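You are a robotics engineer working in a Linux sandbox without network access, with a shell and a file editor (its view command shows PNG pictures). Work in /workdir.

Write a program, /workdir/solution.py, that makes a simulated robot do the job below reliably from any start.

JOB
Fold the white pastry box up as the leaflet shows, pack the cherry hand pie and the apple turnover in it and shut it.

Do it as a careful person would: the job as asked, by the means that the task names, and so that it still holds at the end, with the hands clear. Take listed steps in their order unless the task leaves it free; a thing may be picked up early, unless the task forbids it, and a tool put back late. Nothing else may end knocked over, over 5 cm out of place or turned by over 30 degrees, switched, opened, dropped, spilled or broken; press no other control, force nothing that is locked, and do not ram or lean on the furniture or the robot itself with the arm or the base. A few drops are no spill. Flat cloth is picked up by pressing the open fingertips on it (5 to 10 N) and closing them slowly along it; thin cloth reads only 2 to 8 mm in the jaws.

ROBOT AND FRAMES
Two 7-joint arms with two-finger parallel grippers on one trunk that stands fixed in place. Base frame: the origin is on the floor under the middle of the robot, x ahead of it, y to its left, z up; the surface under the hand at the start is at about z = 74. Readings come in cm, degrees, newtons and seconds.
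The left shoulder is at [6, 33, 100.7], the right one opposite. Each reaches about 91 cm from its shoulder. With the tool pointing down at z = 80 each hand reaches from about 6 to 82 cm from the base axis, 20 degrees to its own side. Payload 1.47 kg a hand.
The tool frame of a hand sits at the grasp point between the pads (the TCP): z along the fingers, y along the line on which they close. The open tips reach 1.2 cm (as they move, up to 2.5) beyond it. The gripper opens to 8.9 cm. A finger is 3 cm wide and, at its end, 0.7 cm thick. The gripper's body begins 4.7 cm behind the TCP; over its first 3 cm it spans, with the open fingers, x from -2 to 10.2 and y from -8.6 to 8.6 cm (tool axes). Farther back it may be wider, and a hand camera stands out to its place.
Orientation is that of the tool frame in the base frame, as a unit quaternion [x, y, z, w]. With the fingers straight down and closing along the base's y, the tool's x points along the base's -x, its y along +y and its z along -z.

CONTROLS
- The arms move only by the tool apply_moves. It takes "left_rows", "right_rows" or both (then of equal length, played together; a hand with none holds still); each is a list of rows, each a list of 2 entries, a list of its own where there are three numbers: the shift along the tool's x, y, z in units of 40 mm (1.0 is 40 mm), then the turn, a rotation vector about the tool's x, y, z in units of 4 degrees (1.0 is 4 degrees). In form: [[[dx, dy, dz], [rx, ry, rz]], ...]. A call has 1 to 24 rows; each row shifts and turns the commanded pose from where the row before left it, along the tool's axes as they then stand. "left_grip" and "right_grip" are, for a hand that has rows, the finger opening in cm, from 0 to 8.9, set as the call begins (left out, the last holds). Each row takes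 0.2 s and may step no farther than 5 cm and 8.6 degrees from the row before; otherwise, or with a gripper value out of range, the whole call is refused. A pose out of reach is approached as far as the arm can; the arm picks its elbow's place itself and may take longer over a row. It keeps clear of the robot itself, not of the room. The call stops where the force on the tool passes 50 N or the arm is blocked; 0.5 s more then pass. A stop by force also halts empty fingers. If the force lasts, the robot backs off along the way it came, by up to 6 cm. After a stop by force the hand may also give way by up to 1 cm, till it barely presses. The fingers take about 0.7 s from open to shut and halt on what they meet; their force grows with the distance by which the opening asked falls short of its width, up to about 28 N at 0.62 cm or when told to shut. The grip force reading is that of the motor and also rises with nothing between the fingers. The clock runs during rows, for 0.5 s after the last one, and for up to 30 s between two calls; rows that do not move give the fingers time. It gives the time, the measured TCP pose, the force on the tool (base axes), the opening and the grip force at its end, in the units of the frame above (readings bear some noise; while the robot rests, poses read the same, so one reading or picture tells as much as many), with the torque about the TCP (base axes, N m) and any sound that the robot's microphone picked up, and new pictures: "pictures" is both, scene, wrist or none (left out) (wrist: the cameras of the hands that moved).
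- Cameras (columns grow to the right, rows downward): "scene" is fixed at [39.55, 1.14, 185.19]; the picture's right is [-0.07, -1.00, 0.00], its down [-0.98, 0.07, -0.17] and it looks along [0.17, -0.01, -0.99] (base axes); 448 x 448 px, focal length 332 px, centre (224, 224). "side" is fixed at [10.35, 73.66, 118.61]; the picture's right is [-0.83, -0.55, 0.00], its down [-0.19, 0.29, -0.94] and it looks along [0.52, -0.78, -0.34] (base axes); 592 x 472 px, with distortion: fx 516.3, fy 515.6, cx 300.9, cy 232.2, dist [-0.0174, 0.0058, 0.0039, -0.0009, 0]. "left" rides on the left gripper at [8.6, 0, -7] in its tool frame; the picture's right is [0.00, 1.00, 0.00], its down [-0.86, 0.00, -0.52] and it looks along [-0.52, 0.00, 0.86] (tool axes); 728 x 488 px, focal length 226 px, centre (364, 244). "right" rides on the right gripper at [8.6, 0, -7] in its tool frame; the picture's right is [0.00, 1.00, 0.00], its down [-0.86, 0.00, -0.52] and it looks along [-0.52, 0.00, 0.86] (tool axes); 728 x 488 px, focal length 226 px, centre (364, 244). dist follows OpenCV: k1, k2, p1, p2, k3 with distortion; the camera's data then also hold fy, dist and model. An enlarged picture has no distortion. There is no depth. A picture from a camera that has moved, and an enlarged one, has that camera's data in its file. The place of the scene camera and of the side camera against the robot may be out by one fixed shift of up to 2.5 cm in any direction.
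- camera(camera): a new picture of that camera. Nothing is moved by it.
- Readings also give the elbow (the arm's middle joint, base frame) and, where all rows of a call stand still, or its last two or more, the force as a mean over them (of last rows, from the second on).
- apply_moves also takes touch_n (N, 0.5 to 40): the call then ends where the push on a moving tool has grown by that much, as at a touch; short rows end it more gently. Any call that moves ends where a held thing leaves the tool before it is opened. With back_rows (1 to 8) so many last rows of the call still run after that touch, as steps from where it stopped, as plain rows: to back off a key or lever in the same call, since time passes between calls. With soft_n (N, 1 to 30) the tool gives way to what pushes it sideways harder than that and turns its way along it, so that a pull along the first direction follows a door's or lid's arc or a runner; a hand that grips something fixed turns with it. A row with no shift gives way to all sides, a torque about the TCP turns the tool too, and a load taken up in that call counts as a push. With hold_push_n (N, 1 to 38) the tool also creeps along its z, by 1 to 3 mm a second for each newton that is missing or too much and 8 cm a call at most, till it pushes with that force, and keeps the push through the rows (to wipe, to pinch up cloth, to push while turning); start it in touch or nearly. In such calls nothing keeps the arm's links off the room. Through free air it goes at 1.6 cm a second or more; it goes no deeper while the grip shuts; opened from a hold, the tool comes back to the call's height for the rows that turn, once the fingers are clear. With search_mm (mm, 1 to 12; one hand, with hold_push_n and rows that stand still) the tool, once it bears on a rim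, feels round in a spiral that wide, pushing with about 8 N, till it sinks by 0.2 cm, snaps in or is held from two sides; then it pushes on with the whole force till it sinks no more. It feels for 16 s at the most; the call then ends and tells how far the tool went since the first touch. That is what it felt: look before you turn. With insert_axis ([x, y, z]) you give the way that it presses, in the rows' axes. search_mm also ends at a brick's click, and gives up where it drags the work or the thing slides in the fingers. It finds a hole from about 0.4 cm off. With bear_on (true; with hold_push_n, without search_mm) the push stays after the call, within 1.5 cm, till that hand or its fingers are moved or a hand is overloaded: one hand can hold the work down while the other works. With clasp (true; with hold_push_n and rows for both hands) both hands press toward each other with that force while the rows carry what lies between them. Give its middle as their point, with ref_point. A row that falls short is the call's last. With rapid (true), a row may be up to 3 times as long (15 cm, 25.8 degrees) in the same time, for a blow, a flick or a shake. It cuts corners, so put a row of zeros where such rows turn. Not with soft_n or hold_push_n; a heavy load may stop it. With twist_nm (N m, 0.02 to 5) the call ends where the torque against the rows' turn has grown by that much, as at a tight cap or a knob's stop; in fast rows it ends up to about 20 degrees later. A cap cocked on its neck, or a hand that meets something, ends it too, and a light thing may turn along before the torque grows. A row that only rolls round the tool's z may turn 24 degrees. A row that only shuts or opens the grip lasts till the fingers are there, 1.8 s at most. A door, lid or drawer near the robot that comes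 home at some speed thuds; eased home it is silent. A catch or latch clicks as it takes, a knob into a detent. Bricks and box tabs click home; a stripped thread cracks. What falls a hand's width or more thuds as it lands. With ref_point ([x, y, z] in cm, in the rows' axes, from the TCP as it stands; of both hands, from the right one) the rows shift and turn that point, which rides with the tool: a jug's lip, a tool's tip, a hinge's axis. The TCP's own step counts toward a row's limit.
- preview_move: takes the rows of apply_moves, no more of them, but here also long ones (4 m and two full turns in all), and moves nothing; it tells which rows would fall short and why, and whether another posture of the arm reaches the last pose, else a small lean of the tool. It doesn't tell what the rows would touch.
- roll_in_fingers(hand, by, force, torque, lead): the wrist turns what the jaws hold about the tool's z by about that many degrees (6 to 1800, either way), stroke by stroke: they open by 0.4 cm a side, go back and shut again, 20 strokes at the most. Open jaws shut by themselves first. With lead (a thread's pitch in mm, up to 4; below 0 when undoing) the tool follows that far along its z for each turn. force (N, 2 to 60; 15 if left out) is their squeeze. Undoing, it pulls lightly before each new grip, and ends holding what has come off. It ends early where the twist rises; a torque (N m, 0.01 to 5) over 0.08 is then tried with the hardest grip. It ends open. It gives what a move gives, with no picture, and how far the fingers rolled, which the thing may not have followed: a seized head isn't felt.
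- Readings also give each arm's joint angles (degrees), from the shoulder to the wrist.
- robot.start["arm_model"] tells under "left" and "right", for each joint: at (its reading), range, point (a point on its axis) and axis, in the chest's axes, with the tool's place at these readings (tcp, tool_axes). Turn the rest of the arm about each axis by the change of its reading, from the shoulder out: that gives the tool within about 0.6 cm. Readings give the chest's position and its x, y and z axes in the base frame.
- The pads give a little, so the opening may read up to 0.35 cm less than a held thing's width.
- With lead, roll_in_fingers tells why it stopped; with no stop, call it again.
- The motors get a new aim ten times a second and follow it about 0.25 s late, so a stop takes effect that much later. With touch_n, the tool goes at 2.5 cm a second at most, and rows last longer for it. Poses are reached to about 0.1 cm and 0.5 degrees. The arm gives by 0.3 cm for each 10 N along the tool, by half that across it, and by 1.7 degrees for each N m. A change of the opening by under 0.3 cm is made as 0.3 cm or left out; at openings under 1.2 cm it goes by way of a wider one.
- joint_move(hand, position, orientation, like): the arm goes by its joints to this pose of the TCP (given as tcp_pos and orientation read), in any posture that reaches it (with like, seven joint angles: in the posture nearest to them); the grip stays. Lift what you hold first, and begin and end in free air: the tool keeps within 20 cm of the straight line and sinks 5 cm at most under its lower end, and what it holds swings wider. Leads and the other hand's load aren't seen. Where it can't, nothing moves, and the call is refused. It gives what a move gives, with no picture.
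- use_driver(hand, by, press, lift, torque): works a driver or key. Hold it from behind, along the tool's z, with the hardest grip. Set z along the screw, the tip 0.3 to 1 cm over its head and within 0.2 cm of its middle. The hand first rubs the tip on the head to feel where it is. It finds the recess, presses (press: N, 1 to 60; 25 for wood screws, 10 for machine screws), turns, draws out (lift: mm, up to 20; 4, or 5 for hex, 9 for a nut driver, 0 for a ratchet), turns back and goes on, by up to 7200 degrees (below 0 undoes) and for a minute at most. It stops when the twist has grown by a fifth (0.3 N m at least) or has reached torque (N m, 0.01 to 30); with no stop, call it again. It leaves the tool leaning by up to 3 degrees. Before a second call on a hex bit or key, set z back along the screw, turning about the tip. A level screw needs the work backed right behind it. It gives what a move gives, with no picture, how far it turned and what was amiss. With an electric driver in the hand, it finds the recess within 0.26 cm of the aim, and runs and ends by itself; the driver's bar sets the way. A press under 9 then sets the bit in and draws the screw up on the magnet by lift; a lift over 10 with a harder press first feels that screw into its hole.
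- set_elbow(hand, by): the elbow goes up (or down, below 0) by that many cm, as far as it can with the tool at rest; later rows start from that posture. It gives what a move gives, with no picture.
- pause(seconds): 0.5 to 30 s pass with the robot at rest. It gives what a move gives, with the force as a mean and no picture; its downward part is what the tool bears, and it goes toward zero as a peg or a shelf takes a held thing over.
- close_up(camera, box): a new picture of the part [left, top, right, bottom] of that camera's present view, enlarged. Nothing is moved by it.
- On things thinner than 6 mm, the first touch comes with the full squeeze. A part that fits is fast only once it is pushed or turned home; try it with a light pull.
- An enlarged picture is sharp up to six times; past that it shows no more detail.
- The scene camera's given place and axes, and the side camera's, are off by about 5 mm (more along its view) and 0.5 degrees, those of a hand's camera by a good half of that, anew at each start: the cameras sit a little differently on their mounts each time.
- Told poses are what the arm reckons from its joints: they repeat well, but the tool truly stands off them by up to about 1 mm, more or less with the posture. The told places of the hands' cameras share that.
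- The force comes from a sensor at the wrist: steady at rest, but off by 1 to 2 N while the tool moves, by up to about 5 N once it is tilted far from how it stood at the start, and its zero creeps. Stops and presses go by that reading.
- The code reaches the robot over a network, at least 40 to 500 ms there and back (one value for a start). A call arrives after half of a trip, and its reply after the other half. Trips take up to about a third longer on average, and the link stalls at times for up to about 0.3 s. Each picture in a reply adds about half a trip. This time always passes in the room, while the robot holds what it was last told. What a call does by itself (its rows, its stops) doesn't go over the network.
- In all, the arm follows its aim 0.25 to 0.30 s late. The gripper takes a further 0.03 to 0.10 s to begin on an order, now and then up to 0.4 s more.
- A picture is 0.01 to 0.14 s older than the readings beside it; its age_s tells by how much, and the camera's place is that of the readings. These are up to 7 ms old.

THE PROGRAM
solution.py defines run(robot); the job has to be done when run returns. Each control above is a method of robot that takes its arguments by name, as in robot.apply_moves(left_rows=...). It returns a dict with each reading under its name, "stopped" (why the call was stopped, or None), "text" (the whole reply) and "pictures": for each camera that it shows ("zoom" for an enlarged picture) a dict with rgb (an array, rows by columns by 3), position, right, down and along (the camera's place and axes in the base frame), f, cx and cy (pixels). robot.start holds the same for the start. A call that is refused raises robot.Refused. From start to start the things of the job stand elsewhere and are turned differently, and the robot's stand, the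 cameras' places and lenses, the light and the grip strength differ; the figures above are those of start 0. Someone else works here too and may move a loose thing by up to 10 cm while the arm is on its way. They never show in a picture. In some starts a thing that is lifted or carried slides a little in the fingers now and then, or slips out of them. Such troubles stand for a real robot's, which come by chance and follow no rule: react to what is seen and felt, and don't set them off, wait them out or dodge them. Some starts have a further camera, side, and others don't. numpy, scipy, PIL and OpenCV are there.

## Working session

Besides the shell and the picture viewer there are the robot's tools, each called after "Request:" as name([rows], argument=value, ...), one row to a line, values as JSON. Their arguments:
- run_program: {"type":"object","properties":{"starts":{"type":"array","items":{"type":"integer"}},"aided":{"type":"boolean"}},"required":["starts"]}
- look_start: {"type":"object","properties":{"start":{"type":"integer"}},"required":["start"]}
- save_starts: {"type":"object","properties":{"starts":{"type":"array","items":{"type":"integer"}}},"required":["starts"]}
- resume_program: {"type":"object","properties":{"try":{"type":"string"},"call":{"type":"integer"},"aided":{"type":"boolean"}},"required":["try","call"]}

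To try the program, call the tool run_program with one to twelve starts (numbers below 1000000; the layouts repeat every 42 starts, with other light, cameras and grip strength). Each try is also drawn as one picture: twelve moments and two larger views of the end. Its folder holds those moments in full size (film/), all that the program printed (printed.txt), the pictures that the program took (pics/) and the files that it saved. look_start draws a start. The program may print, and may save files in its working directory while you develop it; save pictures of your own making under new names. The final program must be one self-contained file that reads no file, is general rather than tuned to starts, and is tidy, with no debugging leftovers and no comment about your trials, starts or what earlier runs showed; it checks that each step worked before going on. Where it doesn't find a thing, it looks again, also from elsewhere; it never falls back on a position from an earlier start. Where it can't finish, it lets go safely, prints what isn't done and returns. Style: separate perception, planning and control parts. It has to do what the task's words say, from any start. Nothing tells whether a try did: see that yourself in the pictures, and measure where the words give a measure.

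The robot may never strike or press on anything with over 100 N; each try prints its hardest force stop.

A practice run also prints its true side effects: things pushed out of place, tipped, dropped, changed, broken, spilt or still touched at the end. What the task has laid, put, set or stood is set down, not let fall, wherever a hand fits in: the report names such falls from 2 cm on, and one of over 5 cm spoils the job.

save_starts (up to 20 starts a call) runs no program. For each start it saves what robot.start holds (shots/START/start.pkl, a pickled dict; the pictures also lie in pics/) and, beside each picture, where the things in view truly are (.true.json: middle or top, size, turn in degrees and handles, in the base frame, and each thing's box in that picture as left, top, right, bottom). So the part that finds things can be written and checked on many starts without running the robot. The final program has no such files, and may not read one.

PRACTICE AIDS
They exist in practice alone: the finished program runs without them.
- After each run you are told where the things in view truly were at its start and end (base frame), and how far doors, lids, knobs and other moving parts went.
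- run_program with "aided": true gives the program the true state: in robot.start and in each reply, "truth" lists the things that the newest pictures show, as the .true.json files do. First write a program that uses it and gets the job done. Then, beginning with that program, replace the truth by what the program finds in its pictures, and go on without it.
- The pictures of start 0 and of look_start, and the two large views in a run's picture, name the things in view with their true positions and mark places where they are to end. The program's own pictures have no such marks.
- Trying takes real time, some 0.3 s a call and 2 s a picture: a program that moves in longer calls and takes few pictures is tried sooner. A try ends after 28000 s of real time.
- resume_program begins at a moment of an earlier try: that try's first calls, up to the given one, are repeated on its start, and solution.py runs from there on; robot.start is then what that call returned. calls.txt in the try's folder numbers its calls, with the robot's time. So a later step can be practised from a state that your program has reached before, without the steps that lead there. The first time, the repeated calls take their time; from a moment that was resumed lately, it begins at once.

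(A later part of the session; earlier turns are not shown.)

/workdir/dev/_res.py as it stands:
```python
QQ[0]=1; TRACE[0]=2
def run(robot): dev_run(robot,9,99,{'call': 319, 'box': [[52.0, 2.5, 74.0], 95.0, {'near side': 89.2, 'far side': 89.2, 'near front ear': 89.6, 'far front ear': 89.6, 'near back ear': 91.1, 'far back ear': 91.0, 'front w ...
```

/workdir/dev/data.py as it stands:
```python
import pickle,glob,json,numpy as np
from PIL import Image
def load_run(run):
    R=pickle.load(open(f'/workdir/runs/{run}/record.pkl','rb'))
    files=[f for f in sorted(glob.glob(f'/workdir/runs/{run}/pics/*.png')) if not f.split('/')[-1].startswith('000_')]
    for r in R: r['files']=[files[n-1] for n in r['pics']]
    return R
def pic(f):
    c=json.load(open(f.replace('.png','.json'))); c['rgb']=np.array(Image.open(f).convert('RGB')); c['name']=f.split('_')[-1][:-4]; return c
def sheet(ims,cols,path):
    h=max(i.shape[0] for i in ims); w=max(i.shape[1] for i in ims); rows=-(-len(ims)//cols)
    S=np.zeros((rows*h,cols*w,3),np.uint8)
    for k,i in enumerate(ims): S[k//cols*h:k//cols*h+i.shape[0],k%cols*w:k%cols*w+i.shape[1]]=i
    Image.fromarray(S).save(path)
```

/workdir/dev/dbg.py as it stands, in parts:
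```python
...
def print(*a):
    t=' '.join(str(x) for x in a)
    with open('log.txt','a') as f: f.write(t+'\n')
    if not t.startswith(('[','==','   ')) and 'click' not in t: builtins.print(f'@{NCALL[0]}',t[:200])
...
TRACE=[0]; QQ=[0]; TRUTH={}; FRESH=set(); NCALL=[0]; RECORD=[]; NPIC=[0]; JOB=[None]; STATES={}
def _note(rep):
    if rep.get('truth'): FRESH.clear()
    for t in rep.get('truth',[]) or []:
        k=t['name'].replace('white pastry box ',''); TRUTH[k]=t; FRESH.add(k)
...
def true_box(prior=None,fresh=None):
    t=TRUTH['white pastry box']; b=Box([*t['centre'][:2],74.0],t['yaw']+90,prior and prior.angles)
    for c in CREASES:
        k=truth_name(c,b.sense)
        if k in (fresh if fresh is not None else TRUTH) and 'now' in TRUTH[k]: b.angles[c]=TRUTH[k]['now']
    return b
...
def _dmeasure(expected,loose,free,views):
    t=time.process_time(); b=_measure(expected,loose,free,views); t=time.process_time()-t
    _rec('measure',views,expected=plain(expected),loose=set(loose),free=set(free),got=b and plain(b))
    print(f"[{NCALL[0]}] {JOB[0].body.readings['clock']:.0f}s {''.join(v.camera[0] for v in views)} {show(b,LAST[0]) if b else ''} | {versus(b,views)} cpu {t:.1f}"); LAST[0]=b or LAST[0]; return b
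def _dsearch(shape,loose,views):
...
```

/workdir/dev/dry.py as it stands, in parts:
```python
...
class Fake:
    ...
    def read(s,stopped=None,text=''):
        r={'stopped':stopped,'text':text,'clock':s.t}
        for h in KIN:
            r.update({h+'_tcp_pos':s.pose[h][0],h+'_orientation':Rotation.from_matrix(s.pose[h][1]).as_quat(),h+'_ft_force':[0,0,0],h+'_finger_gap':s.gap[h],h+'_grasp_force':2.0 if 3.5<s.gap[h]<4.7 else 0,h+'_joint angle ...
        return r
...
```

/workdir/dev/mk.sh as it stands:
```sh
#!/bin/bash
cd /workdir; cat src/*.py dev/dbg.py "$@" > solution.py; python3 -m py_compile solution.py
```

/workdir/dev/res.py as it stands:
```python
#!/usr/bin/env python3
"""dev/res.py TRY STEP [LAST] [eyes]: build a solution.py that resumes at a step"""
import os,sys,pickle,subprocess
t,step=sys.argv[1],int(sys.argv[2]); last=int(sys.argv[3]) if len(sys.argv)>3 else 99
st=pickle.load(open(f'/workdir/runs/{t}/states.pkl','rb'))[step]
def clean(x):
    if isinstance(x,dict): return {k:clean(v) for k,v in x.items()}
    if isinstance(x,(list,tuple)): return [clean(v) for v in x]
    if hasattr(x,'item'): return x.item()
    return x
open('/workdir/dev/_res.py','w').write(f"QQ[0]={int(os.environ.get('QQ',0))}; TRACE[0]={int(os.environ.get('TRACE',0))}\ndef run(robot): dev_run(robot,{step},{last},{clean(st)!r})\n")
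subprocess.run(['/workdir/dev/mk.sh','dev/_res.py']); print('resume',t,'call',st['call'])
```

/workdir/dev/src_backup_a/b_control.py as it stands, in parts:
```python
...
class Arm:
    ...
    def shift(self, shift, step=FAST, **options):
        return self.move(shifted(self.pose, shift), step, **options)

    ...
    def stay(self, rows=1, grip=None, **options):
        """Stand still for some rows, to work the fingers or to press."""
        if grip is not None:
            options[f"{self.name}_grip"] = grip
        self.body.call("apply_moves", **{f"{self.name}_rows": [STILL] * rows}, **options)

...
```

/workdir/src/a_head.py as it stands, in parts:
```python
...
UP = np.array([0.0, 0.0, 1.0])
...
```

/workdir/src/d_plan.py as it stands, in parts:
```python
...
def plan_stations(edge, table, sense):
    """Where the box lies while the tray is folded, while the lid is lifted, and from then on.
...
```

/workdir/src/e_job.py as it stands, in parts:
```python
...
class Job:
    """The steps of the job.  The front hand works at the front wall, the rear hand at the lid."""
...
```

```bash
cd /workdir && for s in 1 10; do echo "--- $s"; cut -c1-200 runs/049_start$s/log.txt; done
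```

```text
--- 1
== 0 finding the blank and the pastries @0
[5] search (65.7,-17.3,115) NS=-5 FS=-3 | q 0.96 err +0.55 +0.02 +0.8 BAD POSE cpu 2.0
[5] pastries c [74.2 20.2] 178 err 0.2 +6 a [ 85.4 -36.8] -119 err 0.1 -2
[22] calibrate (65.2,-17.4,114)  | q 0.95 err +0.03 +0.06 +0.3  each [1.0, 0.68, 0.99, 1.0, 1.0, 0.94]
== 1 laying the blank at the table's edge @22 edge 41.5 table 74.00
[25] 52s lr (65.2,-17.4,114)  | q 0.96 err +0.03 +0.04 +0.3  cpu 0.1
[33] 65s lr (53.8,-9.0,93)  | q 0.96 err +0.06 +0.15 -0.1  cpu 0.1
[36] 67s lr (53.9,-8.9,93)  | q 0.97 err +0.06 +0.16 -0.1  cpu 0.1
[43] 76s lr (52.9,-8.2,91)  | q 0.92 err +0.06 +0.10 -0.3  cpu 0.1
== 2 folding the sides up @43
[49] 86s l (53.0,-8.2,91)  | q 0.98 err +0.10 +0.10 -0.2  cpu 0.0
  !! 52 left hand out of reach, : row 17 (row 17: the arm would meet the other arm; short by 0.8 cm and 0.0 degrees)
  !! 53 left hand out of reach, : row 1 (row 1: the arm would meet the other arm; short by 0.8 cm and 0.0 degrees)
Trying again, as the left hand did not get where it was sent.
  !! 55 left hand out of reach, : row 1 (row 1: the arm would meet the other arm; short by 2.0 cm and 0.0 degrees)
[56] joint_move left [ 34  10  18 129 -35  34  81] -> [ 48 -10   0 121   0  70  48] dt 2.0 
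[61] 108s lr (53.0,-8.4,90) FS=7 FL=7 FWG=-3 | q 0.97 err +0.02 -0.09 -0.5  cpu 3.8
[67] 122s l (53.0,-8.2,90) NS=4 FL=3 NW=3 | q 0.94 err -0.11 +0.12 -0.5  cpu 0.0
  !! 68 left hand out of reach, : row 6 (row 6: the arm would meet the other arm; short by 2.1 cm and 2.0 degrees)
Trying again, as the left hand did not get where it was sent.
  !! 70 left hand out of reach, : row 4 (row 4: the arm would meet the other arm; short by 0.6 cm and 0.0 degrees)
[71] joint_move left [ 50  -3   5 131 -21  43  70] -> [ 49 -15   0 125   0  70  50] dt 2.2 
[76] 140s lr (53.2,-8.4,91) NS=1 FL=6 | q 0.97 err +0.08 -0.07 -0.4  cpu 3.6
[82] 153s l (53.2,-8.2,91) NS=4 FL=2 | q 0.94 err -0.07 +0.12 -0.3 BAD FS=7/2 cpu 0.0
  !! 83 left hand out of reach, : row 5 (row 5: the arm would meet the other arm; short by 3.4 cm and 3.0 degrees)
Trying again, as the left hand did not get where it was sent.
  !! 85 left hand out of reach, : row 1 (row 1: the arm would meet the other arm; short by 1.7 cm and 0.0 degrees)
[86] joint_move left [ 48   1  -1 133 -17  38  61] -> [ 43 -15   1 120   0  75  44] dt 1.6 
[91] 168s lr (53.4,-8.4,91) NS=1 FL=5 NW=0 | q 0.98 err +0.02 -0.05 -0.2  cpu 4.0
STOPPED the far side stays flat
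--- 10
== 0 finding the blank and the pastries @0
[5] search (50.1,1.6,124) NS=-4 FW=3 | q 0.91 err -0.45 -0.45 +0.1 BAD POSE cpu 2.0
[5] pastries c [60.9 30.7] 42 err 0.8 +6 a [ 77.  -25.3] -13 err 0.8 +2
[21] calibrate (50.2,2.0,124)  | q 0.99 err -0.09 -0.13 -0.4  each [1.0, 1.0, 0.97, 1.0, 0.99, 1.0]
== 1 laying the blank at the table's edge @21 edge 31.4 table 74.00
[23] pastries c [60.8 31.3] 38 err 0.3 +2
[36] pastries c [60.4 37.8] 92 err 0.3 +3
[39] 74s lr (50.2,2.0,124)  | q 1.00 err -0.09 -0.14 -0.4  cpu 0.1
[46] 86s lr (44.5,-2.7,96)  | q 0.99 err +0.01 -0.19 +0.3  cpu 0.1
[49] 89s lr (44.5,-2.7,96)  | q 0.99 err -0.00 -0.19 +0.3  cpu 0.1
[56] 99s lr (43.3,-3.0,92)  | q 0.98 err -0.01 -0.13 +0.2  cpu 0.1
== 2 folding the sides up @56
[62] 109s l (43.4,-3.0,92)  | q 0.97 err +0.00 -0.18 +0.3  cpu 0.0
  !! 66 left hand out of reach, : row 1 (row 1: the arm would meet the other arm; short by 0.5 cm and 0.0 degrees)
Trying again, as the left hand did not get where it was sent.
  !! 68 left hand out of reach, : row 1 (row 1: the arm would meet the other arm; short by 1.9 cm and 0.0 degrees)
The left arm keeps its posture, as the robot refused a call: it found no way there; nothing moved.
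[74] 136s lr (48.6,-2.5,93) FS=8 FWG=4 | q 1.00 err -0.01 -0.15 -0.0  cpu 3.4
[80] 150s l  | NONE cpu 2.2
[82] joint_move right [103 -44 -72 120 -42  81  43] -> [ 13  -8   0 122   0  66  10] dt 2.8 
[84] 160s lr (48.5,-2.5,92) FS=11 | q 1.00 err -0.04 -0.14 -0.5  cpu 0.1
Trying again, as the box moved away under the hand.
[91] 169s lr (48.5,-2.5,92) FS=15 FBE=1 | q 1.00 err -0.02 -0.15 -0.5  cpu 3.9
[97] 184s r (48.8,-2.8,93)  | q 1.00 err -0.06 -0.21 -0.4  cpu 0.0
[104] 204s r (48.8,-2.8,93) FFE=-37 FBE=-38 | q 0.99 err -0.03 -0.14 -0.4  cpu 0.5
[111] 219s l (48.9,-2.6,93)  | q 0.98 err -0.07 -0.20 -0.5  cpu 0.0
Trying again, as a move was stopped: stopped in row 8 (left hand): the force on the tool passed its limit at 114 N (the readings are from after the stop); the commanded pose is now the measured one.
[119] 235s lr (48.4,-2.6,92)  | q 0.95 err -0.01 -0.21 -0.3  cpu 4.5
[125] 250s l (48.6,-2.4,92)  | q 0.97 err -0.08 -0.15 -0.3  cpu 0.1
Trying again, as a move was stopped: stopped in row 8 (left hand): the force on the tool passed its limit at 64 N (the readings are from after the stop); the commanded pose is now the measured one.
[133] 266s lr (48.3,-2.4,91)  | q 0.96 err -0.01 -0.19 +0.2  cpu 4.5
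[139] 281s l (48.5,-2.2,91)  | q 0.98 err -0.01 -0.21 +0.2  cpu 0.1
Trying again, as a move was stopped: stopped in row 8 (left hand): the force on the tool passed its limit at 165 N (the readings are from after the stop); the commanded pose is now the measured one.
[147] 297s lr (48.2,-2.2,91)  | q 0.96 err -0.02 -0.19 -0.2  cpu 4.7
STOPPED the near side does not stay up
```

```bash
cd /workdir && for s in 18 16; do echo "--- $s"; cut -c1-170 runs/049_start$s/log.txt; done
```

```text
--- 18
== 0 finding the blank and the pastries @0
[5] search (40.2,2.7,-105) NS=-5 | q 0.96 err +0.04 +0.04 -0.2  cpu 2.0
[5] pastries c [66.8 34.9] -66 err 0.3 -1 a [ 59.8 -38.6] -108 err 0.6 +4
[21] calibrate (42.8,2.2,-107)  | q 0.96 err -0.04 +0.09 +0.1  each [1.0, 0.86, 1.0, 0.98, 0.99, 0.91]
== 1 laying the blank at the table's edge @21 edge 26.5 table 74.00
[24] 44s lr (42.9,2.2,-107)  | q 0.98 err -0.02 +0.08 +0.1  cpu 0.1
[31] 55s lr (38.8,1.1,-94)  | q 0.96 err -0.09 +0.07 +0.0  cpu 0.1
[34] 57s lr (38.8,1.1,-94)  | q 0.97 err -0.07 +0.07 +0.1  cpu 0.1
[41] 66s lr (38.1,1.0,-92)  | q 0.97 err -0.03 +0.04 +0.1  cpu 0.1
== 2 folding the sides up @41
[47] 76s r (38.2,1.0,-92)  | q 0.96 err -0.02 +0.04 +0.0  cpu 0.0
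[56] 98s lr (38.0,0.9,-91)  | q 0.97 err -0.02 +0.01 -0.0  cpu 0.3
[62] 108s l (38.1,1.1,-91)  | q 0.96 err -0.09 +0.08 -0.2  cpu 0.0
[69] 127s l (38.2,1.1,-91) FFE=-38 FBE=-40 | q 0.96 err -0.04 +0.08 -0.2  cpu 0.5
[76] 142s r (38.3,1.0,-91)  | q 0.95 err -0.07 -0.05 -0.1  cpu 0.0
Trying again, as a move was stopped: stopped in row 3 (right hand): the force on the tool passed its limit at 54 N (the readings are from after the stop); the commanded p
[88] 169s lr (37.9,0.9,-90) NS=92 NFE=-36 NBE=-38 FW=3 WT=-9 IW=5 | q 0.96 err -0.04 +0.05 -0.5  cpu 4.9
== 3 turning the ears in @88
[94] 184s r (38.0,0.8,-89)  | q 0.96 err -0.10 +0.02 -0.5  cpu 0.1
[101] 199s r (38.5,1.0,-87) NBE=-11 | q 0.96 err -0.08 +0.04 +0.2  cpu 0.4
[108] 218s r (38.7,1.1,-86) NS=85 NBE=85 | q 0.97 err +0.02 +0.01 +0.3  cpu 0.4
[115] 235s r (38.7,1.1,-86) FS=84 | q 0.98 err -0.01 +0.02 +0.2  cpu 0.3
[122] 249s l (38.7,1.3,-86)  | q 0.99 err -0.15 +0.03 +0.2  cpu 0.1
[129] 264s l (38.7,1.3,-86)  | q 0.98 err -0.10 -0.01 +0.3  cpu 0.3
[136] 280s l (38.7,1.3,-86) FS=80 | q 0.99 err -0.11 +0.00 +0.3  cpu 0.3
== 4 raising the front wall @136
[143] 292s r (38.9,1.2,-86)  | q 0.99 err +0.00 -0.06 +0.4  cpu 0.1
[155] 315s lr (38.8,1.3,-85)  | q 0.99 err +0.00 +0.05 -0.2  cpu 0.7
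[161] 326s l (39.0,1.5,-85)  | q 0.99 err -0.04 +0.01 -0.4  cpu 0.1
[167] 341s l (39.0,1.5,-85)  | q 0.97 err -0.03 +0.01 -0.4  cpu 0.3
== 5 locking the inner wall @167
[176] 359s l (39.0,1.5,-85)  | q 0.94 err -0.03 +0.08 -0.3  cpu 0.4
[186] 379s l (39.0,1.4,-85) NS=93 NFE=90 FW=45 | q 0.92 err -0.03 +0.16 -0.3 BAD FW=45/38 cpu 0.6
[214] joint_move right [ 35 -34  17 152  15  35 -57] -> [ 22 -22   1 135   1  67  18] dt 2.4 
[217] 433s lr  | NONE cpu 5.7
[221] search (39.1,1.4,-86) NS=91 FS=89 NFE=90 FFE=86 NBE=85 FBE=82 FW=89 WT=32 IW=112 BW=4 LID=-5 | q 0.99 err +0.09 +0.07 -0.5 BAD WT=32/73 cpu 7.8
[224] 452s lr (39.0,1.5,-85) FW=91 IW=119 BW=3 LID=-4 | q 0.98 err -0.01 -0.02 -0.5 BAD WT=34/73 IW=119/106 cpu 0.8
== 6 raising the back wall @224
[230] 463s r (39.1,1.4,-85)  | q 0.98 err +0.02 -0.03 -0.5 BAD WT=34/54 IW=119/93 cpu 0.1
[236] 476s r (39.1,1.4,-85)  | q 0.97 err -0.00 -0.01 -0.4 BAD WT=34/54 IW=119/93 cpu 0.4
[242] 491s r (39.2,1.4,-85)  | q 0.95 err -0.05 -0.02 -0.4 BAD WT=34/54 IW=119/93 cpu 0.3
[245] 497s lr  | NONE cpu 3.7
[249] search (38.8,2.3,-85) NS=90 FS=88 NFE=90 FFE=86 NBE=95 FBE=94 FW=89 WT=34 IW=119 BW=3 LID=-4 | q 0.82 err +0.08 +0.08 +0.5 BAD FW=89/52 IW=119/72 cpu 5.6
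[252] 512s lr  | NONE cpu 3.5
[262] 535s lr  | NONE cpu 3.4
[266] search (36.7,30.1,-90) NS=92 FS=89 NFE=90 FFE=86 NBE=97 FBE=96 FW=91 WT=34 IW=119 BW=3 LID=-3 | q 0.89 err +0.04 +0.12 -0.0 BAD NFE=90/79 FFE=86/78 FW=91/11 WT=34/1
[269] 554s lr (36.7,30.2,-90)  | q 0.88 err -0.01 -0.02 -0.2 BAD NFE=90/79 FFE=86/78 FW=91/11 WT=34/14 IW=118/74 cpu 0.1
[279] 566s lr (36.6,34.1,-90)  | q 0.88 err -0.05 -0.01 +0.3 BAD NFE=90/79 FFE=86/78 FW=90/11 WT=34/14 IW=118/66 cpu 0.1
[289] 579s lr (36.6,34.1,-90)  | q 0.86 err -0.03 -0.03 +0.3 BAD NFE=90/79 FFE=86/78 FW=90/11 WT=34/14 IW=118/66 cpu 0.1
STOPPED the box does not slide
--- 16
== 0 finding the blank and the pastries @0
[5] search (60.7,-1.9,-60) FS=4 FW=3 | q 0.96 err +0.06 +0.11 +0.4  cpu 1.9
[5] pastries c [66.5 22.7] -45 err 0.3 +1 a [ 68.6 -48.7] 10 err 0.4 +4
[22] calibrate (60.7,-1.9,-60)  | q 0.99 err +0.02 +0.15 +0.3  each [1.0, 1.0, 0.94, 1.0, 1.0, 1.0]
== 1 laying the blank at the table's edge @22 edge 41.5 table 74.00
[24] pastries c [66.4 22.9] -47 err 0.2 -1
[37] pastries c [70.7 30.2] -90 err 0.2 +0
[40] 72s lr (60.7,-1.9,-60)  | q 1.00 err +0.03 +0.13 +0.3  cpu 0.1
[48] 86s lr (53.6,6.2,-85)  | q 0.99 err -0.02 +0.06 -0.5  cpu 0.1
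[51] 87s lr (53.6,6.2,-85)  | q 0.99 err -0.00 +0.07 -0.5  cpu 0.1
[58] 96s lr (52.7,7.3,-89)  | q 0.98 err +0.01 +0.13 +0.4  cpu 0.1
== 2 folding the sides up @58
[64] 106s r (52.9,7.1,-89)  | q 0.96 err +0.11 +0.18 +0.3  cpu 0.0
[72] joint_move right [104 -14 -43 128 -33  57  76] -> [ 33   5  -9 107   1  68  22] dt 2.2 
[75] 132s lr (52.7,7.2,-88)  | q 0.99 err -0.01 +0.13 +0.1  cpu 0.3
[81] 142s l (52.9,7.5,-88)  | q 0.99 err +0.02 +0.12 -0.1  cpu 0.0
[88] 160s l (53.0,7.6,-88) FBE=-38 | q 0.99 err +0.07 +0.05 +0.1  cpu 0.5
[95] 174s r (53.1,7.3,-88)  | q 0.97 err +0.07 +0.21 +0.1  cpu 0.0
[102] 192s r (53.1,7.3,-88)  | q 0.97 err +0.01 +0.23 +0.2  cpu 0.6
== 3 turning the ears in @102
[109] 206s r (53.1,7.3,-88) NS=83 | q 0.98 err +0.02 +0.14 +0.2  cpu 0.3
[116] 220s r (53.1,7.3,-88) FS=84 | q 0.98 err -0.02 +0.14 +0.2  cpu 0.4
[123] 234s l (53.3,7.7,-88)  | q 0.96 err +0.03 +0.07 +0.1  cpu 0.1
[130] 249s l (53.3,7.7,-88) NS=80 | q 0.96 err +0.01 +0.06 +0.2  cpu 0.3
[137] 263s l (53.4,7.8,-88) FS=79 | q 0.98 err +0.06 +0.01 +0.2  cpu 0.3
== 4 raising the front wall @137
[144] 275s r (53.5,7.5,-88)  | q 0.99 err -0.01 +0.18 +0.2  cpu 0.1
[156] 296s lr (53.6,7.6,-88)  | q 0.98 err +0.03 +0.06 +0.0  cpu 0.7
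[162] 306s l (53.9,8.0,-88)  | q 0.96 err +0.06 +0.11 -0.1  cpu 0.0
[168] 321s l (53.9,8.1,-88)  | q 0.94 err +0.00 -0.00 -0.0  cpu 0.2
== 5 locking the inner wall @168
[177] 338s l (54.0,8.1,-88) WT=-3 | q 0.93 err +0.09 +0.06 -0.4  cpu 0.4
[187] 357s l (54.0,8.1,-88) NFE=83 FFE=83 | q 0.92 err +0.07 +0.10 -0.4  cpu 0.7
  !! 207 heard: click, click
[212] joint_move right [ 13  -2  31 126   4  30 -54] -> [ 16   8   8 104  -1  68  24] dt 2.3 
[215] 405s lr (54.1,8.2,-89)  | q 0.98 err +0.07 +0.18 +0.2  cpu 0.5
== 6 raising the back wall @215
[221] 416s r (54.3,8.1,-89)  | q 0.97 err +0.05 +0.11 +0.3  cpu 0.1
[227] 429s r (54.3,8.1,-89)  | q 0.98 err +0.09 +0.14 +0.2  cpu 0.3
[233] 444s r (54.3,8.1,-89)  | q 0.97 err -0.03 +0.15 +0.3  cpu 0.4
[236] 450s lr (54.1,8.0,-89)  | q 0.98 err +0.02 +0.15 +0.3  cpu 0.1
[246] 463s lr (51.3,13.2,-90)  | q 0.98 err -0.03 +0.18 +0.2  cpu 0.1
[252] 472s r (51.4,13.0,-90)  | q 0.96 err -0.06 +0.16 +0.2  cpu 0.1
[260] 497s r (51.5,13.0,-90)  | q 0.97 err -0.02 +0.21 +0.2  cpu 0.4
== 7 folding the lid's wings and flap @260
[269] 516s r (51.5,13.0,-90)  | q 0.97 err -0.03 +0.23 +0.2  cpu 0.2
[278] 532s r (51.5,12.9,-90)  | q 0.96 err -0.03 +0.23 +0.2  cpu 0.2
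[297] joint_move right [-37  26  80 103 -27  74  50] -> [ 25   7   6 105  -1  68  31] dt 2.3 
[299] 586s lr (51.5,12.9,-90) FWG=92 | q 0.95 err +0.06 +0.15 +0.3  cpu 1.5
== 8 standing the lid up @299
[309] 602s lr (52.2,-2.8,-94)  | q 0.93 err -0.00 +0.22 -0.5  cpu 0.1
[324] 643s lr (52.2,-2.9,-94)  | q 0.97 err -0.02 +0.21 -0.2  cpu 1.6
== 9 packing the cherry hand pie @324
[327] pastries c [70.9 30.4] -90 err 0.4 +0
[341] pastries c [49. -2.] -95 err 0.3 -1
== 10 packing the apple turnover @341
[344] pastries a [ 69.1 -48.7] 5 err 0.2 -2
[357] pastries c [48.7 -2.1] -95 err 0.1 -1 a [55.7 -2.6] 86 err 0.1 -1
== 11 shutting the box @357
[360] 709s lr (52.2,-2.9,-94)  | q 0.97 err -0.01 +0.17 -0.1  cpu 0.1
[381] 758s lr (52.1,-2.8,-94) FS=92 FL=76 | q 0.97 err +0.04 +0.10 -0.3  cpu 1.6
DONE
```

```bash
cd /workdir && sed -i 's/LAST\[0\]=b or LAST\[0\]; return b/LAST[0]=Box(*plain(b)) if b else LAST[0]; return b/' dev/dbg.py && sed -n 44,58p runs/049_start1/calls.txt | cut -c1-220; python3 - <<'E'
exec(open('/workdir/dev/pl.py').read())
for run in ('049_start1','049_start10','049_start16','049_start18','041_start0','041_start2','041_start7','041_start9','041_start10','041_start18'):
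    R=load_run(run); r=[r for r in R if r['kind']=='measure' and len(r['files'])==1][0]
    print(run,r['call'],[ (np.round(r['readings'][h+'_joint angles']).astype(int),np.round(r['readings'][h+'_elbow'])) for h in ('left','right')])
E
ls runs/049_start1/film
```

```text
44 80.7 s apply_moves
45 82.0 s apply_moves
46 83.4 s apply_moves
47 84.7 s apply_moves
48 85.5 s apply_moves
49 85.7 s camera
50 88.7 s apply_moves
51 90.0 s apply_moves
52 94.0 s apply_moves
53 94.9 s apply_moves
54 96.8 s apply_moves
55 97.7 s apply_moves
56 99.7 s joint_move
57 101.8 s apply_moves
58 104.4 s apply_moves
049_start1 49 [(array([ 21,   5,   4, 108,   0,  68,  26]), array([ 13.,  30., 130.])), (array([ 49,  55, -42,  83,  41,  57,  86]), array([ 26., -15., 114.]))]
049_start10 62 [(array([ -4, -19,  26, 131,   9,  67,  19]), array([  1.,  30., 130.])), (array([ 66,  45, -44, 103,  40,  49,  90]), array([ 19., -13., 119.]))]
049_start16 64 [(array([ -1,  50,  28,  84, -27,  52, 126]), array([ 31.,  31., 116.])), (array([ 79,   9, -59, 107,   9,  69,  16]), array([ 12., -27., 129.]))]
049_start18 47 [(array([ 29,  29,   4, 114,  -3,  36, 123]), array([ 22.,  24., 124.])), (array([ 36, -29, -10, 140,  -5,  69,  32]), array([ -1., -39., 129.]))]
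041_start0 48 [(array([-49, -21,  67, 120,  20,  70,  11]), array([  4.,  24., 129.])), (array([ 24,  39,  -1,  97,   0,  43, 111]), array([ 26., -24., 120.]))]
041_start2 48 [(array([ 10,  46,  12,  85, -12,  49, 117]), array([ 30.,  27., 117.])), (array([-10,   5,  35, 108,  -3,  68,  27]), array([ 13., -31., 130.]))]
041_start7 47 [(array([  1, -17,  21, 130,   7,  67,  18]), array([  2.,  31., 130.])), (array([ 62,  41, -38, 105,  35,  45,  95]), array([ 19., -15., 120.]))]
041_start9 64 [(array([ 30,   4,  -6, 108,   1,  68,  24]), array([ 13.,  30., 130.])), (array([ 23,  46,  -4,  85,   3,  48, 108]), array([ 29., -24., 117.]))]
041_start10 63 [(array([  3, -18,  20, 131,   7,  67,  20]), array([  1.,  32., 130.])), (array([ 61,  41, -38, 103,  34,  46,  94]), array([ 20., -15., 120.]))]
041_start18 47 [(array([ 30,  28,   2, 115,  -2,  36, 122]), array([ 22.,  24., 124.])), (array([ 37, -28, -10, 139,  -5,  69,  31]), array([ -1., -39., 129.]))]
00_0s.png
01_9s.png
02_31s.png
03_45s.png
04_57s.png
05_67s.png
06_89s.png
07_100s.png
08_117s.png
09_133s.png
10_168s.png
11_180s.png
```

View /workdir/runs/049_start1/film.png

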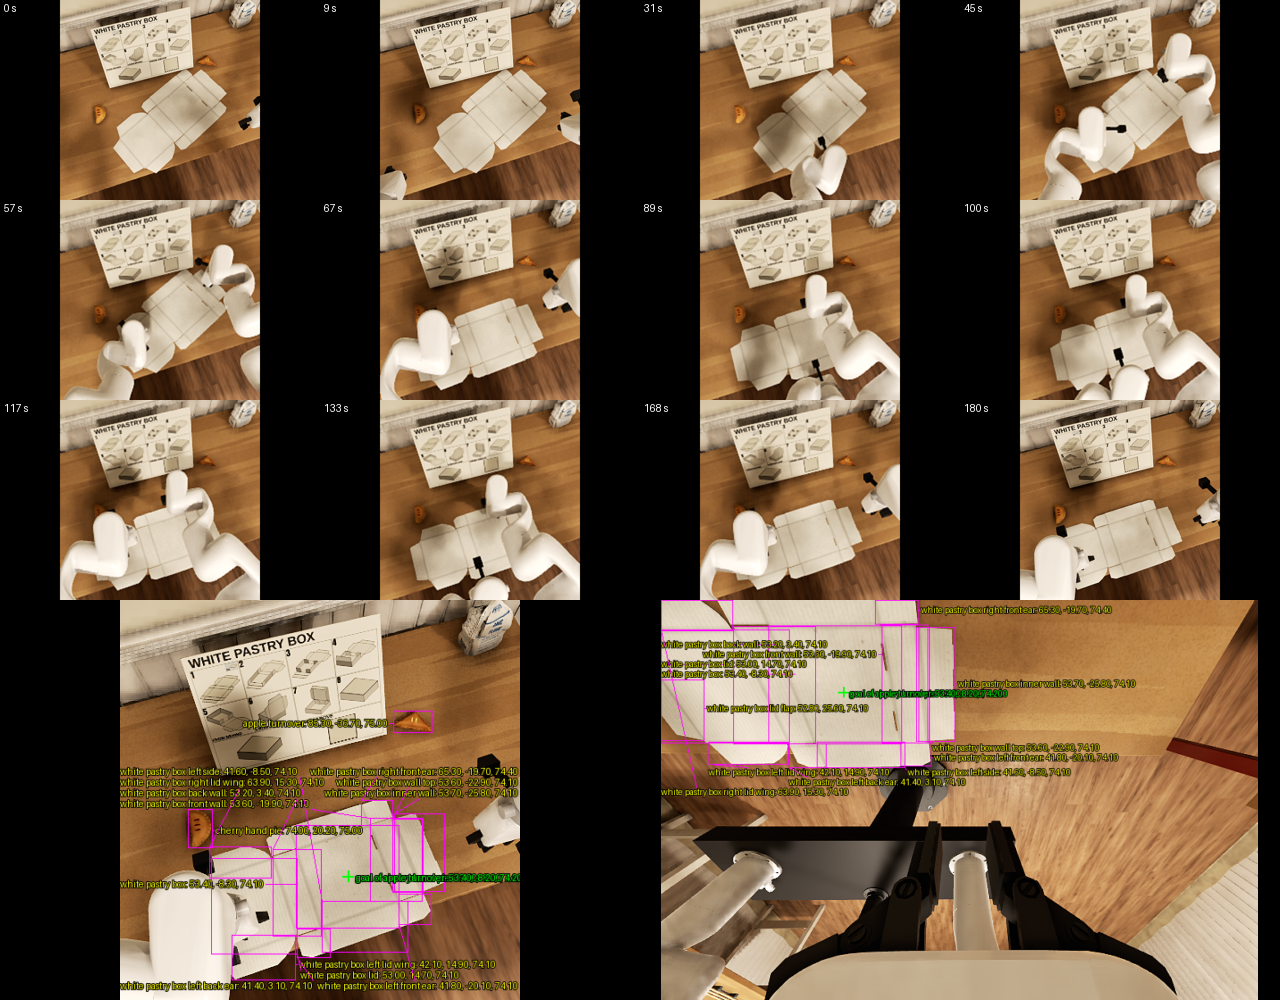

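```bash
cd /workdir && TRACE=1 dev/res.py 049_start18 2 5
```

```text
resume 049_start18 call 41
```

Request:
resume_program(try="049_start18", call=41, aided=true)

```text
start 18: the program ran to its end; ended at 441 s after 175 calls; force stops 0; side effects: none; picture: runs/050_start18/film.png
truly, at the start (base frame, cm): white pastry box middle [40.2, 2.7, 74.1], turned 165.0 degrees; cherry hand pie middle [67.1, 34.8, 75.0], turned -65.0 degrees; white pastry box inside top [40.2, 2.6, 74.2], turned 165.0 degrees; apple turnover middle [60.0, -39.1, 75.0], turned -112.0 degrees; white pastry box inner wall middle [44.8, 19.6, 74.1], turned to -0.0 degrees (shut 90.0, open 0.0); white pastry box wall top middle [44.0, 16.8, 74.1], turned to -0.0 degrees (shut 90.0, open 0.0); white pastry box front wall middle [43.3, 13.9, 74.1], turned to -0.0 degrees (shut 90.0, open 0.0); white pastry box left front ear middle [54.6, 10.9, 74.1], turned to -0.0 degrees (shut 90.0, open 0.0); white pastry box right front ear middle [31.9, 17.0, 74.1], turned to -0.0 degrees (shut 90.0, open 0.0); white pastry box left back ear middle [48.6, -11.6, 74.1], turned to 0.0 degrees (shut 90.0, open 0.0); white pastry box left side middle [51.6, -0.4, 74.1], turned to -0.0 degrees (shut 90.0, open 0.0); white pastry box left lid wing middle [44.7, -22.7, 74.1], turned to 0.0 degrees (shut 90.0, open 0.0); white pastry box back wall middle [37.2, -8.6, 74.1], turned to -0.0 degrees (shut 90.0, open 0.0); white pastry box lid middle [34.3, -19.5, 74.1], turned to -0.0 degrees (shut 90.0, open 0.0); white pastry box right side middle [28.8, 5.7, 74.1], turned to -0.0 degrees (shut 90.0, open 0.0); white pastry box lid flap middle [31.4, -30.0, 74.1], turned to 0.0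 degrees (shut 90.0, open 0.0)
truly, at the end (base frame, cm): white pastry box middle [39.1, 1.7, 74.1], turned 179.0 degrees; cherry hand pie middle [67.1, 34.8, 75.0], turned -65.0 degrees; white pastry box inside top [39.1, 1.6, 74.2], turned 179.0 degrees; apple turnover middle [60.0, -39.1, 75.0], turned -112.0 degrees; white pastry box wall top middle [39.2, 10.5, 79.6], turned to 76.2 degrees (shut 90.0, open 0.0); white pastry box lid middle [38.8, -21.2, 74.2], turned to -2.3 degrees (shut 90.0, open 0.0); white pastry box right back ear middle [32.6, -7.4, 76.8], turned to 79.0 degrees (shut 90.0, open 0.0); white pastry box front wall middle [39.2, 10.7, 76.8], turned to 89.6 degrees (shut 90.0, open 0.0); white pastry box inner wall middle [39.2, 10.2, 77.0], turned to 102.9 degrees (shut 90.0, open 0.0); white pastry box right front ear middle [32.9, 10.6, 76.8], turned to 89.6 degrees (shut 90.0, open 0.0); white pastry box left back ear middle [45.3, -7.7, 76.8], turned to 77.7 degrees (shut 90.0, open 0.0); white pastry box back wall middle [38.9, -9.9, 74.2], turned to 1.9 degrees (shut 90.0, open 0.0); white pastry box left front ear middle [45.4, 10.4, 76.8], turned to 89.6 degrees (shut 90.0, open 0.0); white pastry box right lid wing middle [27.9, -21.5, 74.2], turned to 0.1 degrees (shut 90.0, open 0.0); white pastry box left lid wing middle [49.7, -21.7, 74.3], turned to 1.3 degrees (shut 90.0, open 0.0); white pastry box lid flap middle [38.7, -32.1, 74.2], turned to 0.3 degrees (shut 90.0, open 0.0)
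truly, parts that move: white pastry box inner wall turns from 90 (shut) to 0 (open) degrees: -0 at the start, -0.5 to 133.6 on the way, 102.9 at the end; white pastry box wall top turns from 90 (shut) to 0 (open) degrees: -0 at the start, -2.2 to 85 on the way, 76.2 at the end; white pastry box front wall turns from 90 (shut) to 0 (open) degrees: -0 at the start, -0.1 to 90.5 on the way, 89.6 at the end; white pastry box left front ear turns from 90 (shut) to 0 (open) degrees: -0 at the start, -75 to 145.2 on the way, 89.6 at the end; white pastry box right front ear turns from 90 (shut) to 0 (open) degrees: -0 at the start, -71.8 to 146.4 on the way, 89.6 at the end; white pastry box left back ear turns from 90 (shut) to 0 (open) degrees: 0 at the start, -78.4 to 143.8 on the way, 77.7 at the end; white pastry box left side turns from 90 (shut) to 0 (open) degrees: -0 at the start, -0 to 163.4 on the way, 89.1 at the end; white pastry box left lid wing turns from 90 (shut) to 0 (open) degrees: 0 at the start, 0 to 1.4 on the way, 1.3 at the end
@216 DONE
```

```bash
cd /workdir && awk '/^== 2/,/^== 3/' runs/050_start18/log.txt | cut -c1-150 | sed -n 22,60p; awk '/^== 5/,0' runs/050_start18/log.txt | cut -c1-150
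```

```text
   63 F tip [17.4 -4.   1.8] f [ 0.1 -0.1  0.6] gap 0.00/20.3 n=11 
   64 F tip [17.3 -4.   0.2] f [-0.1  0.   0.2] gap 0.00/20.6 n=3 
   65 F tip [ 7.6 -4.1  2.5] f [ 2.7 -2.5  5.7] gap 0.00/22.0 n=24 
   66 F tip [ 6.9 -4.   1.3] f [ 1.2 -2.5 11.1] gap 0.00/21.9 n=12 
   67 F tip [11.8 -4.   3.2] f [-0.1  0.1  0.1] gap 0.00/20.0 n=11 
   68 F tip [ -1.5 -21.   22.6] f [0.  0.  0.1] gap 0.00/20.7 n=9 
[69] 127s l (38.2,1.1,-91) FS=89 FFE=-38 FBE=-40 | q 0.97 err -0.12 +0.10 -0.2  cpu 0.5
   70 R tip [-1.7 20.1 21.6] f [ 0.1 -0.3 -0.4] gap 0.00/23.2 n=19 
   71 F tip [-0.1 -4.1  2.5] f [-0.1 -0.1 -0.3] gap 0.00/20.6 n=18 
   72 F tip [-0.1 -4.   1.1] f [-0.  -0.1  0. ] gap 0.00/19.9 n=3 
   73 F tip [ 0.1 -3.7  0.7] f [-4.  -6.3 19.1] gap 0.00/22.1 n=4 
   74 F tip [ 0.1 -3.7  0.7] f [-2.1 -1.  20.6] gap 0.00/21.9 n=3 
   75 R tip [-1.6 20.  22.6] f [ 0.2 -0.3  0. ] gap 0.00/22.8 n=1 
[76] 143s r (38.4,0.9,-91)  | q 0.95 err -0.08 -0.00 -0.1  cpu 0.0
   77 R tip [-16.9   4.   -0.3] f [ 0.8  0.3 -0.2] gap 0.00/22.6 n=8 
   78 R tip [-16.8   4.   -1.9] f [-0.  -0.1  0.2] gap 0.00/22.5 n=3 
   79 R tip [-8.   4.1  2.7] f [-0.7  0.3  1.9] gap 0.00/21.9 n=24 
   80 R tip [-6.7  4.   0.9] f [-7.5  6.2 24.3] gap 0.00/21.7 n=15 
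   81 R tip [-11.5   4.1   2.7] f [ 0.3 -0.2  0.1] gap 0.00/23.4 n=11 
   82 R tip [-1.6 20.  22.6] f [ 0.7 -0.8 -0.1] gap 0.00/22.5 n=9 
[83] 162s r (38.5,0.9,-91) NS=90 NFE=-37 NBE=-35 | q 0.96 err -0.03 -0.03 +0.0  cpu 0.6
== 3 turning the ears in @83
== 5 locking the inner wall @151
   152 F tip [  0.1 -19.4  10.2] f [-0.1 -0.3  0. ] gap 4.51/0.1 n=7 
   153 F tip [  0.  -15.3   6.4] f [-0.1 -0.6 -0.1] gap 4.51/0.0 n=4 
   154 F tip [ -0.  -15.3   6.3] f [ 1.5 -0.1 -0.2] gap 0.19/24.8 n=1 
   155 F tip [ -0.1 -13.2   5.7] f [-2.5 -3.1  3.7] gap 0.19/23.9 n=24 
   156 F tip [  0.  -13.6   7.1] f [-3.4 -4.7  4.3] gap 0.19/23.9 n=6 
   157 F tip [ -0.  -13.6   7.1] f [-0.  -0.1  0.2] gap 4.00/0.1 n=1 
   158 F tip [  0.  -13.9  11.4] f [-0.3 -0.1  0.1] gap 4.00/0.1 n=3 
   159 F tip [ -1.6 -21.   22.6] f [ 0.2 -0.3  0.3] gap 0.00/22.2 n=4 
[160] 326s l (39.0,1.6,-91) FW=48 WT=-9 IW=29 | q 0.90 err -0.08 +0.08 -0.6 BAD FW=48/41 cpu 0.4
   161 F tip [ -0.  -15.5  12.6] f [-0.1 -0.4  0.1] gap 4.45/0.2 n=4 
   162 F tip [  0.  -13.6   7.7] f [ 0.2 -0.2  0.2] gap 4.45/0.1 n=4 
   163 F tip [  0.  -13.9   7.9] f [-2.7 -7.2  6.8] gap 0.19/24.2 n=1 
   164 F tip [  0.1 -12.9   5.4] f [-0.6 -6.3  4.4] gap 0.26/24.4 n=24 
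   165 F tip [  0.1 -12.9   5.4] f [-0.5 -6.2  4.3] gap 0.26/24.2 n=10 
   166 F tip [  0.1 -13.7   7.2] f [ 0.  -7.1  5.4] gap 0.26/24.5 n=6 
   167 F tip [  0.1 -13.8   7.3] f [ 0.3 -0.3  0. ] gap 4.00/0.1 n=1 
   168 F tip [ -0.1 -13.6  11.3] f [ 0.1 -0.3  0.3] gap 4.00/0.1 n=3 
   169 F tip [ -1.6 -21.1  22.5] f [ 0.1 -0.2  0.3] gap 0.00/22.6 n=4 
[170] 346s l (39.0,1.6,-91) FW=38 WT=2 IW=45 | q 0.93 err -0.08 +0.05 +0.3  cpu 0.4
   171 F tip [-13.2  -4.1   4.4] f [ 0.1 -0.2  0.6] gap 0.00/22.8 n=8 
   172 F tip [-13.1  -4.    3. ] f [ 0.1 -0.1  0.4] gap 0.00/22.6 n=3 
   173 F tip [-10.6  -4.    3. ] f [-2.9  0.4  0.7] gap 0.00/21.7 n=13 
   174 F tip [-12.1  -4.    3. ] f [ 0.3 -0.2  0.2] gap 0.00/22.8 n=2 
   175 F tip [13.3 -3.8  4.6] f [ 0.3 -0.1  0.5] gap 0.00/22.4 n=10 
   176 F tip [13.1 -4.   3. ] f [0.  0.  0.4] gap 0.00/22.4 n=3 
   177 F tip [10.6 -4.   3.1] f [4.5 0.  0.2] gap 0.00/21.7 n=13 
   178 F tip [12.  -4.   2.9] f [ 0.2 -0.2  0.2] gap 0.00/22.7 n=2 
   179 F tip [ -1.5 -21.   22.6] f [ 0.2 -0.2  0.4] gap 0.00/22.9 n=9 
[180] 366s l (39.0,1.6,-91) NS=91 FS=89 NFE=87 FFE=86 | q 0.90 err -0.05 -0.00 -0.5  cpu 0.7
   181 F tip [  5.  -18.9   7.7] f [-0.  -0.1  0. ] gap 4.42/0.0 n=6 
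   182 F tip [  5.  -18.9   6.2] f [ 0.3 -0.4  0.2] gap 4.42/0.0 n=3 
   183 F tip [ 5.  -7.3  4.2] f [-0.2 -0.5  1.6] gap 4.42/0.0 n=24 
   184 F tip [ 5.  -7.2  2.1] f [-0.8 -0.6  2. ] gap 4.42/0.0 n=5 
   185 F tip [ 5.1 -7.7  1.8] f [0.8 1.4 1.5] gap 3.23/1.0 n=3 
   186 F tip [ 5.  -8.2  1.6] f [2.  2.8 0.5] gap 2.27/1.3 n=4 
   187 F tip [ 4.9 -8.7  1.5] f [1.2 2.6 0.8] gap 1.34/1.9 n=3 
   188 F tip [ 4.9 -8.8  1.4] f [1.4 2.  0.3] gap 0.70/1.5 n=3 stopped in row 3 (left hand): the held thing left the tool; 
   189 F tip [ 4.9 -8.7  1.4] f [-1.2  1.8 -1.6] gap 0.77/2.0 n=3 
   190 R tip [-6.3  2.1 10.9] f [ 0.1 -0.4  0. ] gap 0.00/22.4 n=24 
   191 R tip [-5.4 -8.4  5.8] f [-0.1 -0.7  1.6] gap 0.00/22.0 n=11 
   192 R tip [-5.4 -8.3  5.8] f [0.  0.  1.2] gap 0.00/22.5 n=12 stopped in row 3 (right hand): the force on the tool changed
   193 R tip [-5.4 -8.4  5.8] f [-0.8  1.4  5.6] gap 0.00/22.4 n=3 
   194 R tip [-5.4 -8.5  5.7] f [-1.8  2.  10.6] gap 0.00/22.6 n=3 
   195 R tip [-5.4 -8.5  5.7] f [-2.6  3.7 16.4] gap 0.00/23.1 n=3 
   196 R tip [-5.4 -8.5  5.6] f [-3.3  5.5 19.2] gap 0.00/22.8 n=3 
   197 F tip [ 5.1 -8.9  1.4] f [ 2.2 -3.3  0.6] gap 0.64/27.7 n=1 
   198 F tip [ 5.1 -8.9  1.4] f [ 2.4 -3.6  0.9] gap 0.64/27.1 n=4 
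   199 R tip [-5.3 -8.5  5.5] f [-3.2  7.4 24.3] gap 0.00/22.7 n=3 
   200 R tip [-5.3 -8.5  5.5] f [-4.6  8.2 29.7] gap 0.00/22.5 n=3 
   201 R tip [-5.3 -8.6  5.5] f [-5.7  9.8 34.1] gap 0.00/22.5 n=3 
   202 R tip [-8.   1.4 10.5] f [-0.  -0.3  0. ] gap 0.00/23.1 n=8 
   203 F tip [ 4.9 -8.9  1.4] f [ 0.5 -0.2  0.4] gap 3.04/0.1 n=2 
   204 F tip [ 5.  -8.9  9.5] f [ 0.3 -0.1  0. ] gap 3.04/0.0 n=2 
   205 R tip [-7.9  1.4 22.9] f [-0.3 -0.1 -0.3] gap 0.00/22.5 n=3 
[206] joint_move right [ 38 -32  16 152   7  33 -44] -> [ 24 -25   1 138   0  68  26] dt 2.3 
   207 F tip [ -1.5 -20.9  22.5] f [ 0.5 -0.1  0.5] gap 0.00/20.6 n=6 R tip [-1.6 20.  22.6] f [-0.2  0.  -0.5] gap 0.00/22.5 n=6 
[209] 421s lr  | NONE cpu 6.4
   210 F tip [  7.2 -25.6  36. ] f [-0.3 -0.4  1.4] gap 0.00/20.8 n=7 R tip [ 7.7 28.6 35.9] f [ 0.   0.1 -0.3] gap 0.00/22.5 n=7 
[213] search (39.2,1.6,-91) NS=88 FS=90 NFE=87 FFE=86 NBE=81 FBE=81 FW=90 WT=26 IW=55 BW=3 LID=-4 | q 0.99 err +0.11 +0.06 +0.2 BAD WT=26/76 IW=55/103
   214 F tip [ -1.6 -21.   22.6] f [ 0.4 -0.   0.2] gap 0.00/20.3 n=6 R tip [-1.5 20.  22.6] f [ 0.1  0.1 -0.5] gap 0.00/22.8 n=6 
[216] 441s lr (39.0,1.7,-91) FW=90 WT=39 IW=115 | q 0.94 err -0.09 -0.04 +0.3 BAD WT=39/76 cpu 0.8
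DONE
```

```bash
cd /workdir && for r in 042_start10 043_start10 045_start9 044_start18; do echo "-- $r"; grep -n -B12 -A3 "click" runs/$r/log.txt | cut -c1-190 | tail -22; done; grep -l click runs/*/log.txt | head -30; grep click runs/041*/log.txt
```

```text
-- 042_start10
104-   267 F tip [ 5.1 -8.9  6. ] f [-0.3 -1.8  1.9] gap 5.04/0.7 n=24 q [ 137  -23 -121  132    9   31    2] | (44.1,-4.7,93) WT=48 stopped in row 22 (right hand): the force on the tool cha
105-Trying again, as the inner wall catches on the ears.
106-   268 F tip [ 5.1 -8.9  6. ] f [ 0.3 -0.7  0.1] gap 6.23/0.0 n=3 q [ 136  -23 -120  133    9   31    2] | (44.1,-4.7,93) FW=47 WT=42 
107-   269 F tip [ -1.9 -11.5  21.9] f [-0.1 -1.2 -0.1] gap 6.23/0.1 n=10 q [ 128   30 -127  133   50   77  -23] | (44.2,-4.7,93)  
108-   270 R tip [-0.1  3.7  0.4] f [ 0.7 -1.7 12.5] gap 3.36/2.2 n=3 q [ -4  50  55 101 141 -35 -23] | (44.2,-4.7,93)  
109-   271 R tip [-5.9  9.5 15.7] f [ 0.2  1.1 -0.3] gap 3.00/0.1 n=10 q [-33  33  83 113 155 -47 -28] | (44.2,-4.7,93)  
110-   272 R tip [-1.5 20.  22.5] f [ 0.3  0.1 -0.4] gap 0.00/16.1 n=15 q [ -29   46   92   99  134  -85 -108] F tip [ -1.7 -14.   22.6] f [-0.1 -1.1  0.3] gap 0.00/16.1 n=15 q [ 124   39 -1
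111-[274] 566s (44.2,-4.7,93) FW=47
112-   275 F tip [ -1.8 -14.   22.6] f [-0.2 -1.1  0.3] gap 3.00/0.1 n=3 q [ 124   39 -118  126   35   77  -12] | (44.2,-4.7,93)  
113-   276 F tip [ -1.8 -14.   30.6] f [-0.  -0.8  0.4] gap 3.00/0.2 n=4 q [ 123   38 -124  114   31   89  -10] | (44.2,-4.7,93)  
114-   277 R tip [-1.6 20.  22.5] f [ 0.3  0.1 -0.4] gap 3.00/0.1 n=3 q [ -29   46   92   99  134  -85 -108] | (44.2,-4.7,93)  
115-   278 R tip [-1.7 20.  30.6] f [ 0.3  0.2 -0.7] gap 3.00/0.0 n=5 q [ -25   38   90   85  142  -93 -116] | (44.2,-4.7,93)  
116:STOPPED the tabs do not click home
-- 043_start10
72-   237 R tip [-6.1  2.1 10.8] f [ 0.2  0.5 -0.5] gap 0.00/15.7 n=24 | (44.4,-5.2,93)  
73-   238 R tip [-5.1 -8.4  5.9] f [ 0.2  0.6 -0.6] gap 0.00/16.5 n=11 | (44.4,-5.2,93)  
74-   239 R tip [-5.1 -8.4  5.8] f [0.2 0.7 0.8] gap 0.00/16.7 n=12 | (44.4,-5.2,93)  stopped in row 4 (left hand): the force on the tool changed 
75-   240 R tip [-5.1 -8.5  5.8] f [-0.   1.5  4.6] gap 0.00/15.9 n=3 | (44.4,-5.2,93)  
76-   241 R tip [-5.1 -8.5  5.7] f [-0.3  1.8  7.9] gap 0.00/16.6 n=3 | (44.4,-5.2,93) WT=66 IW=111 
77-   242 R tip [-5.1 -8.5  5.6] f [-0.9  3.1 12.3] gap 0.00/16.9 n=3 | (44.4,-5.2,93) WT=74 IW=103 
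78-   243 R tip [-5.1 -8.5  5.6] f [-1.6  3.8 16.7] gap 0.00/16.2 n=3 | (44.4,-5.2,93)  
79-   244 R tip [-5.1 -8.6  5.6] f [-2.   5.2 21.9] gap 0.00/15.8 n=3 | (44.4,-5.2,93)  
80-   245 R tip [-5.1 -8.6  5.6] f [-2.3  5.6 26.8] gap 0.00/16.4 n=3 | (44.4,-5.2,93)  
81-   246 R tip [-5.1 -8.7  5.6] f [-2.6  6.3 30.1] gap 0.00/16.0 n=3 | (44.4,-5.2,93)  
82-   247 R tip [-5.1 -8.8  5.7] f [-2.9  7.  34.8] gap 0.00/16.4 n=3 | (44.4,-5.2,93)  
83-   248 F tip [ 5.1 -8.9  1.4] f [ 0.7 -5.1  0.1] gap 0.68/15.1 n=3 | (44.4,-5.2,93) WT=90 IW=91 
84:  !! 248 heard: click, click
85-   249 R tip [-7.8  1.4 10.2] f [ 0.   0.4 -0.4] gap 0.00/16.4 n=8 | (44.4,-5.1,93)  
86-   250 F tip [ 5.1 -8.8  1.4] f [-0.1 -0.7  0. ] gap 2.96/0.2 n=2 | (44.4,-5.1,93)  
87-   251 F tip [ 5.1 -8.8  9.4] f [-0.1 -0.7  0.3] gap 2.96/0.0 n=2 | (44.4,-5.1,93)  
-- 045_start9
-- 044_start18
runs/042_start10/log.txt
runs/043_start10/log.txt
runs/049_start16/log.txtgrep: runs/041*/log.txt: No such file or directory
```

```bash
cd /workdir && sed -n '199,203p' runs/050_start18/calls.txt && cat > dev/x1.py <<'E'
def setup(robot,run,step):
    _note(robot.start); job=JOB[0]=Job(robot); job.box=true_box(); job.edge=run; job.front,job.rear=job.body.arms[::-job.box.sense]
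    job.stations=plan_stations(job.edge,job.table,job.box.sense); TRACE[0]=2; return job
def run(robot):
    _note(robot.camera(camera='scene'))
    job=setup(robot,26.5,5); F,R=job.front,job.rear
    F.stay(2)
    F.stay(3,grip=1.0)
    F.stay(3)
    F.stay(1,grip=0.0); F.stay(3)
    for i in range(2): R.shift(-0.3*UP,0.15,settle=1)
    F.stay(3,grip=1.0)
    F.stay(3)
E
dev/mk.sh dev/x1.py
```

```text
199 405.4 s apply_moves
200 406.7 s apply_moves
201 408.0 s apply_moves
202 411.1 s apply_moves
203 413.2 s apply_moves
```

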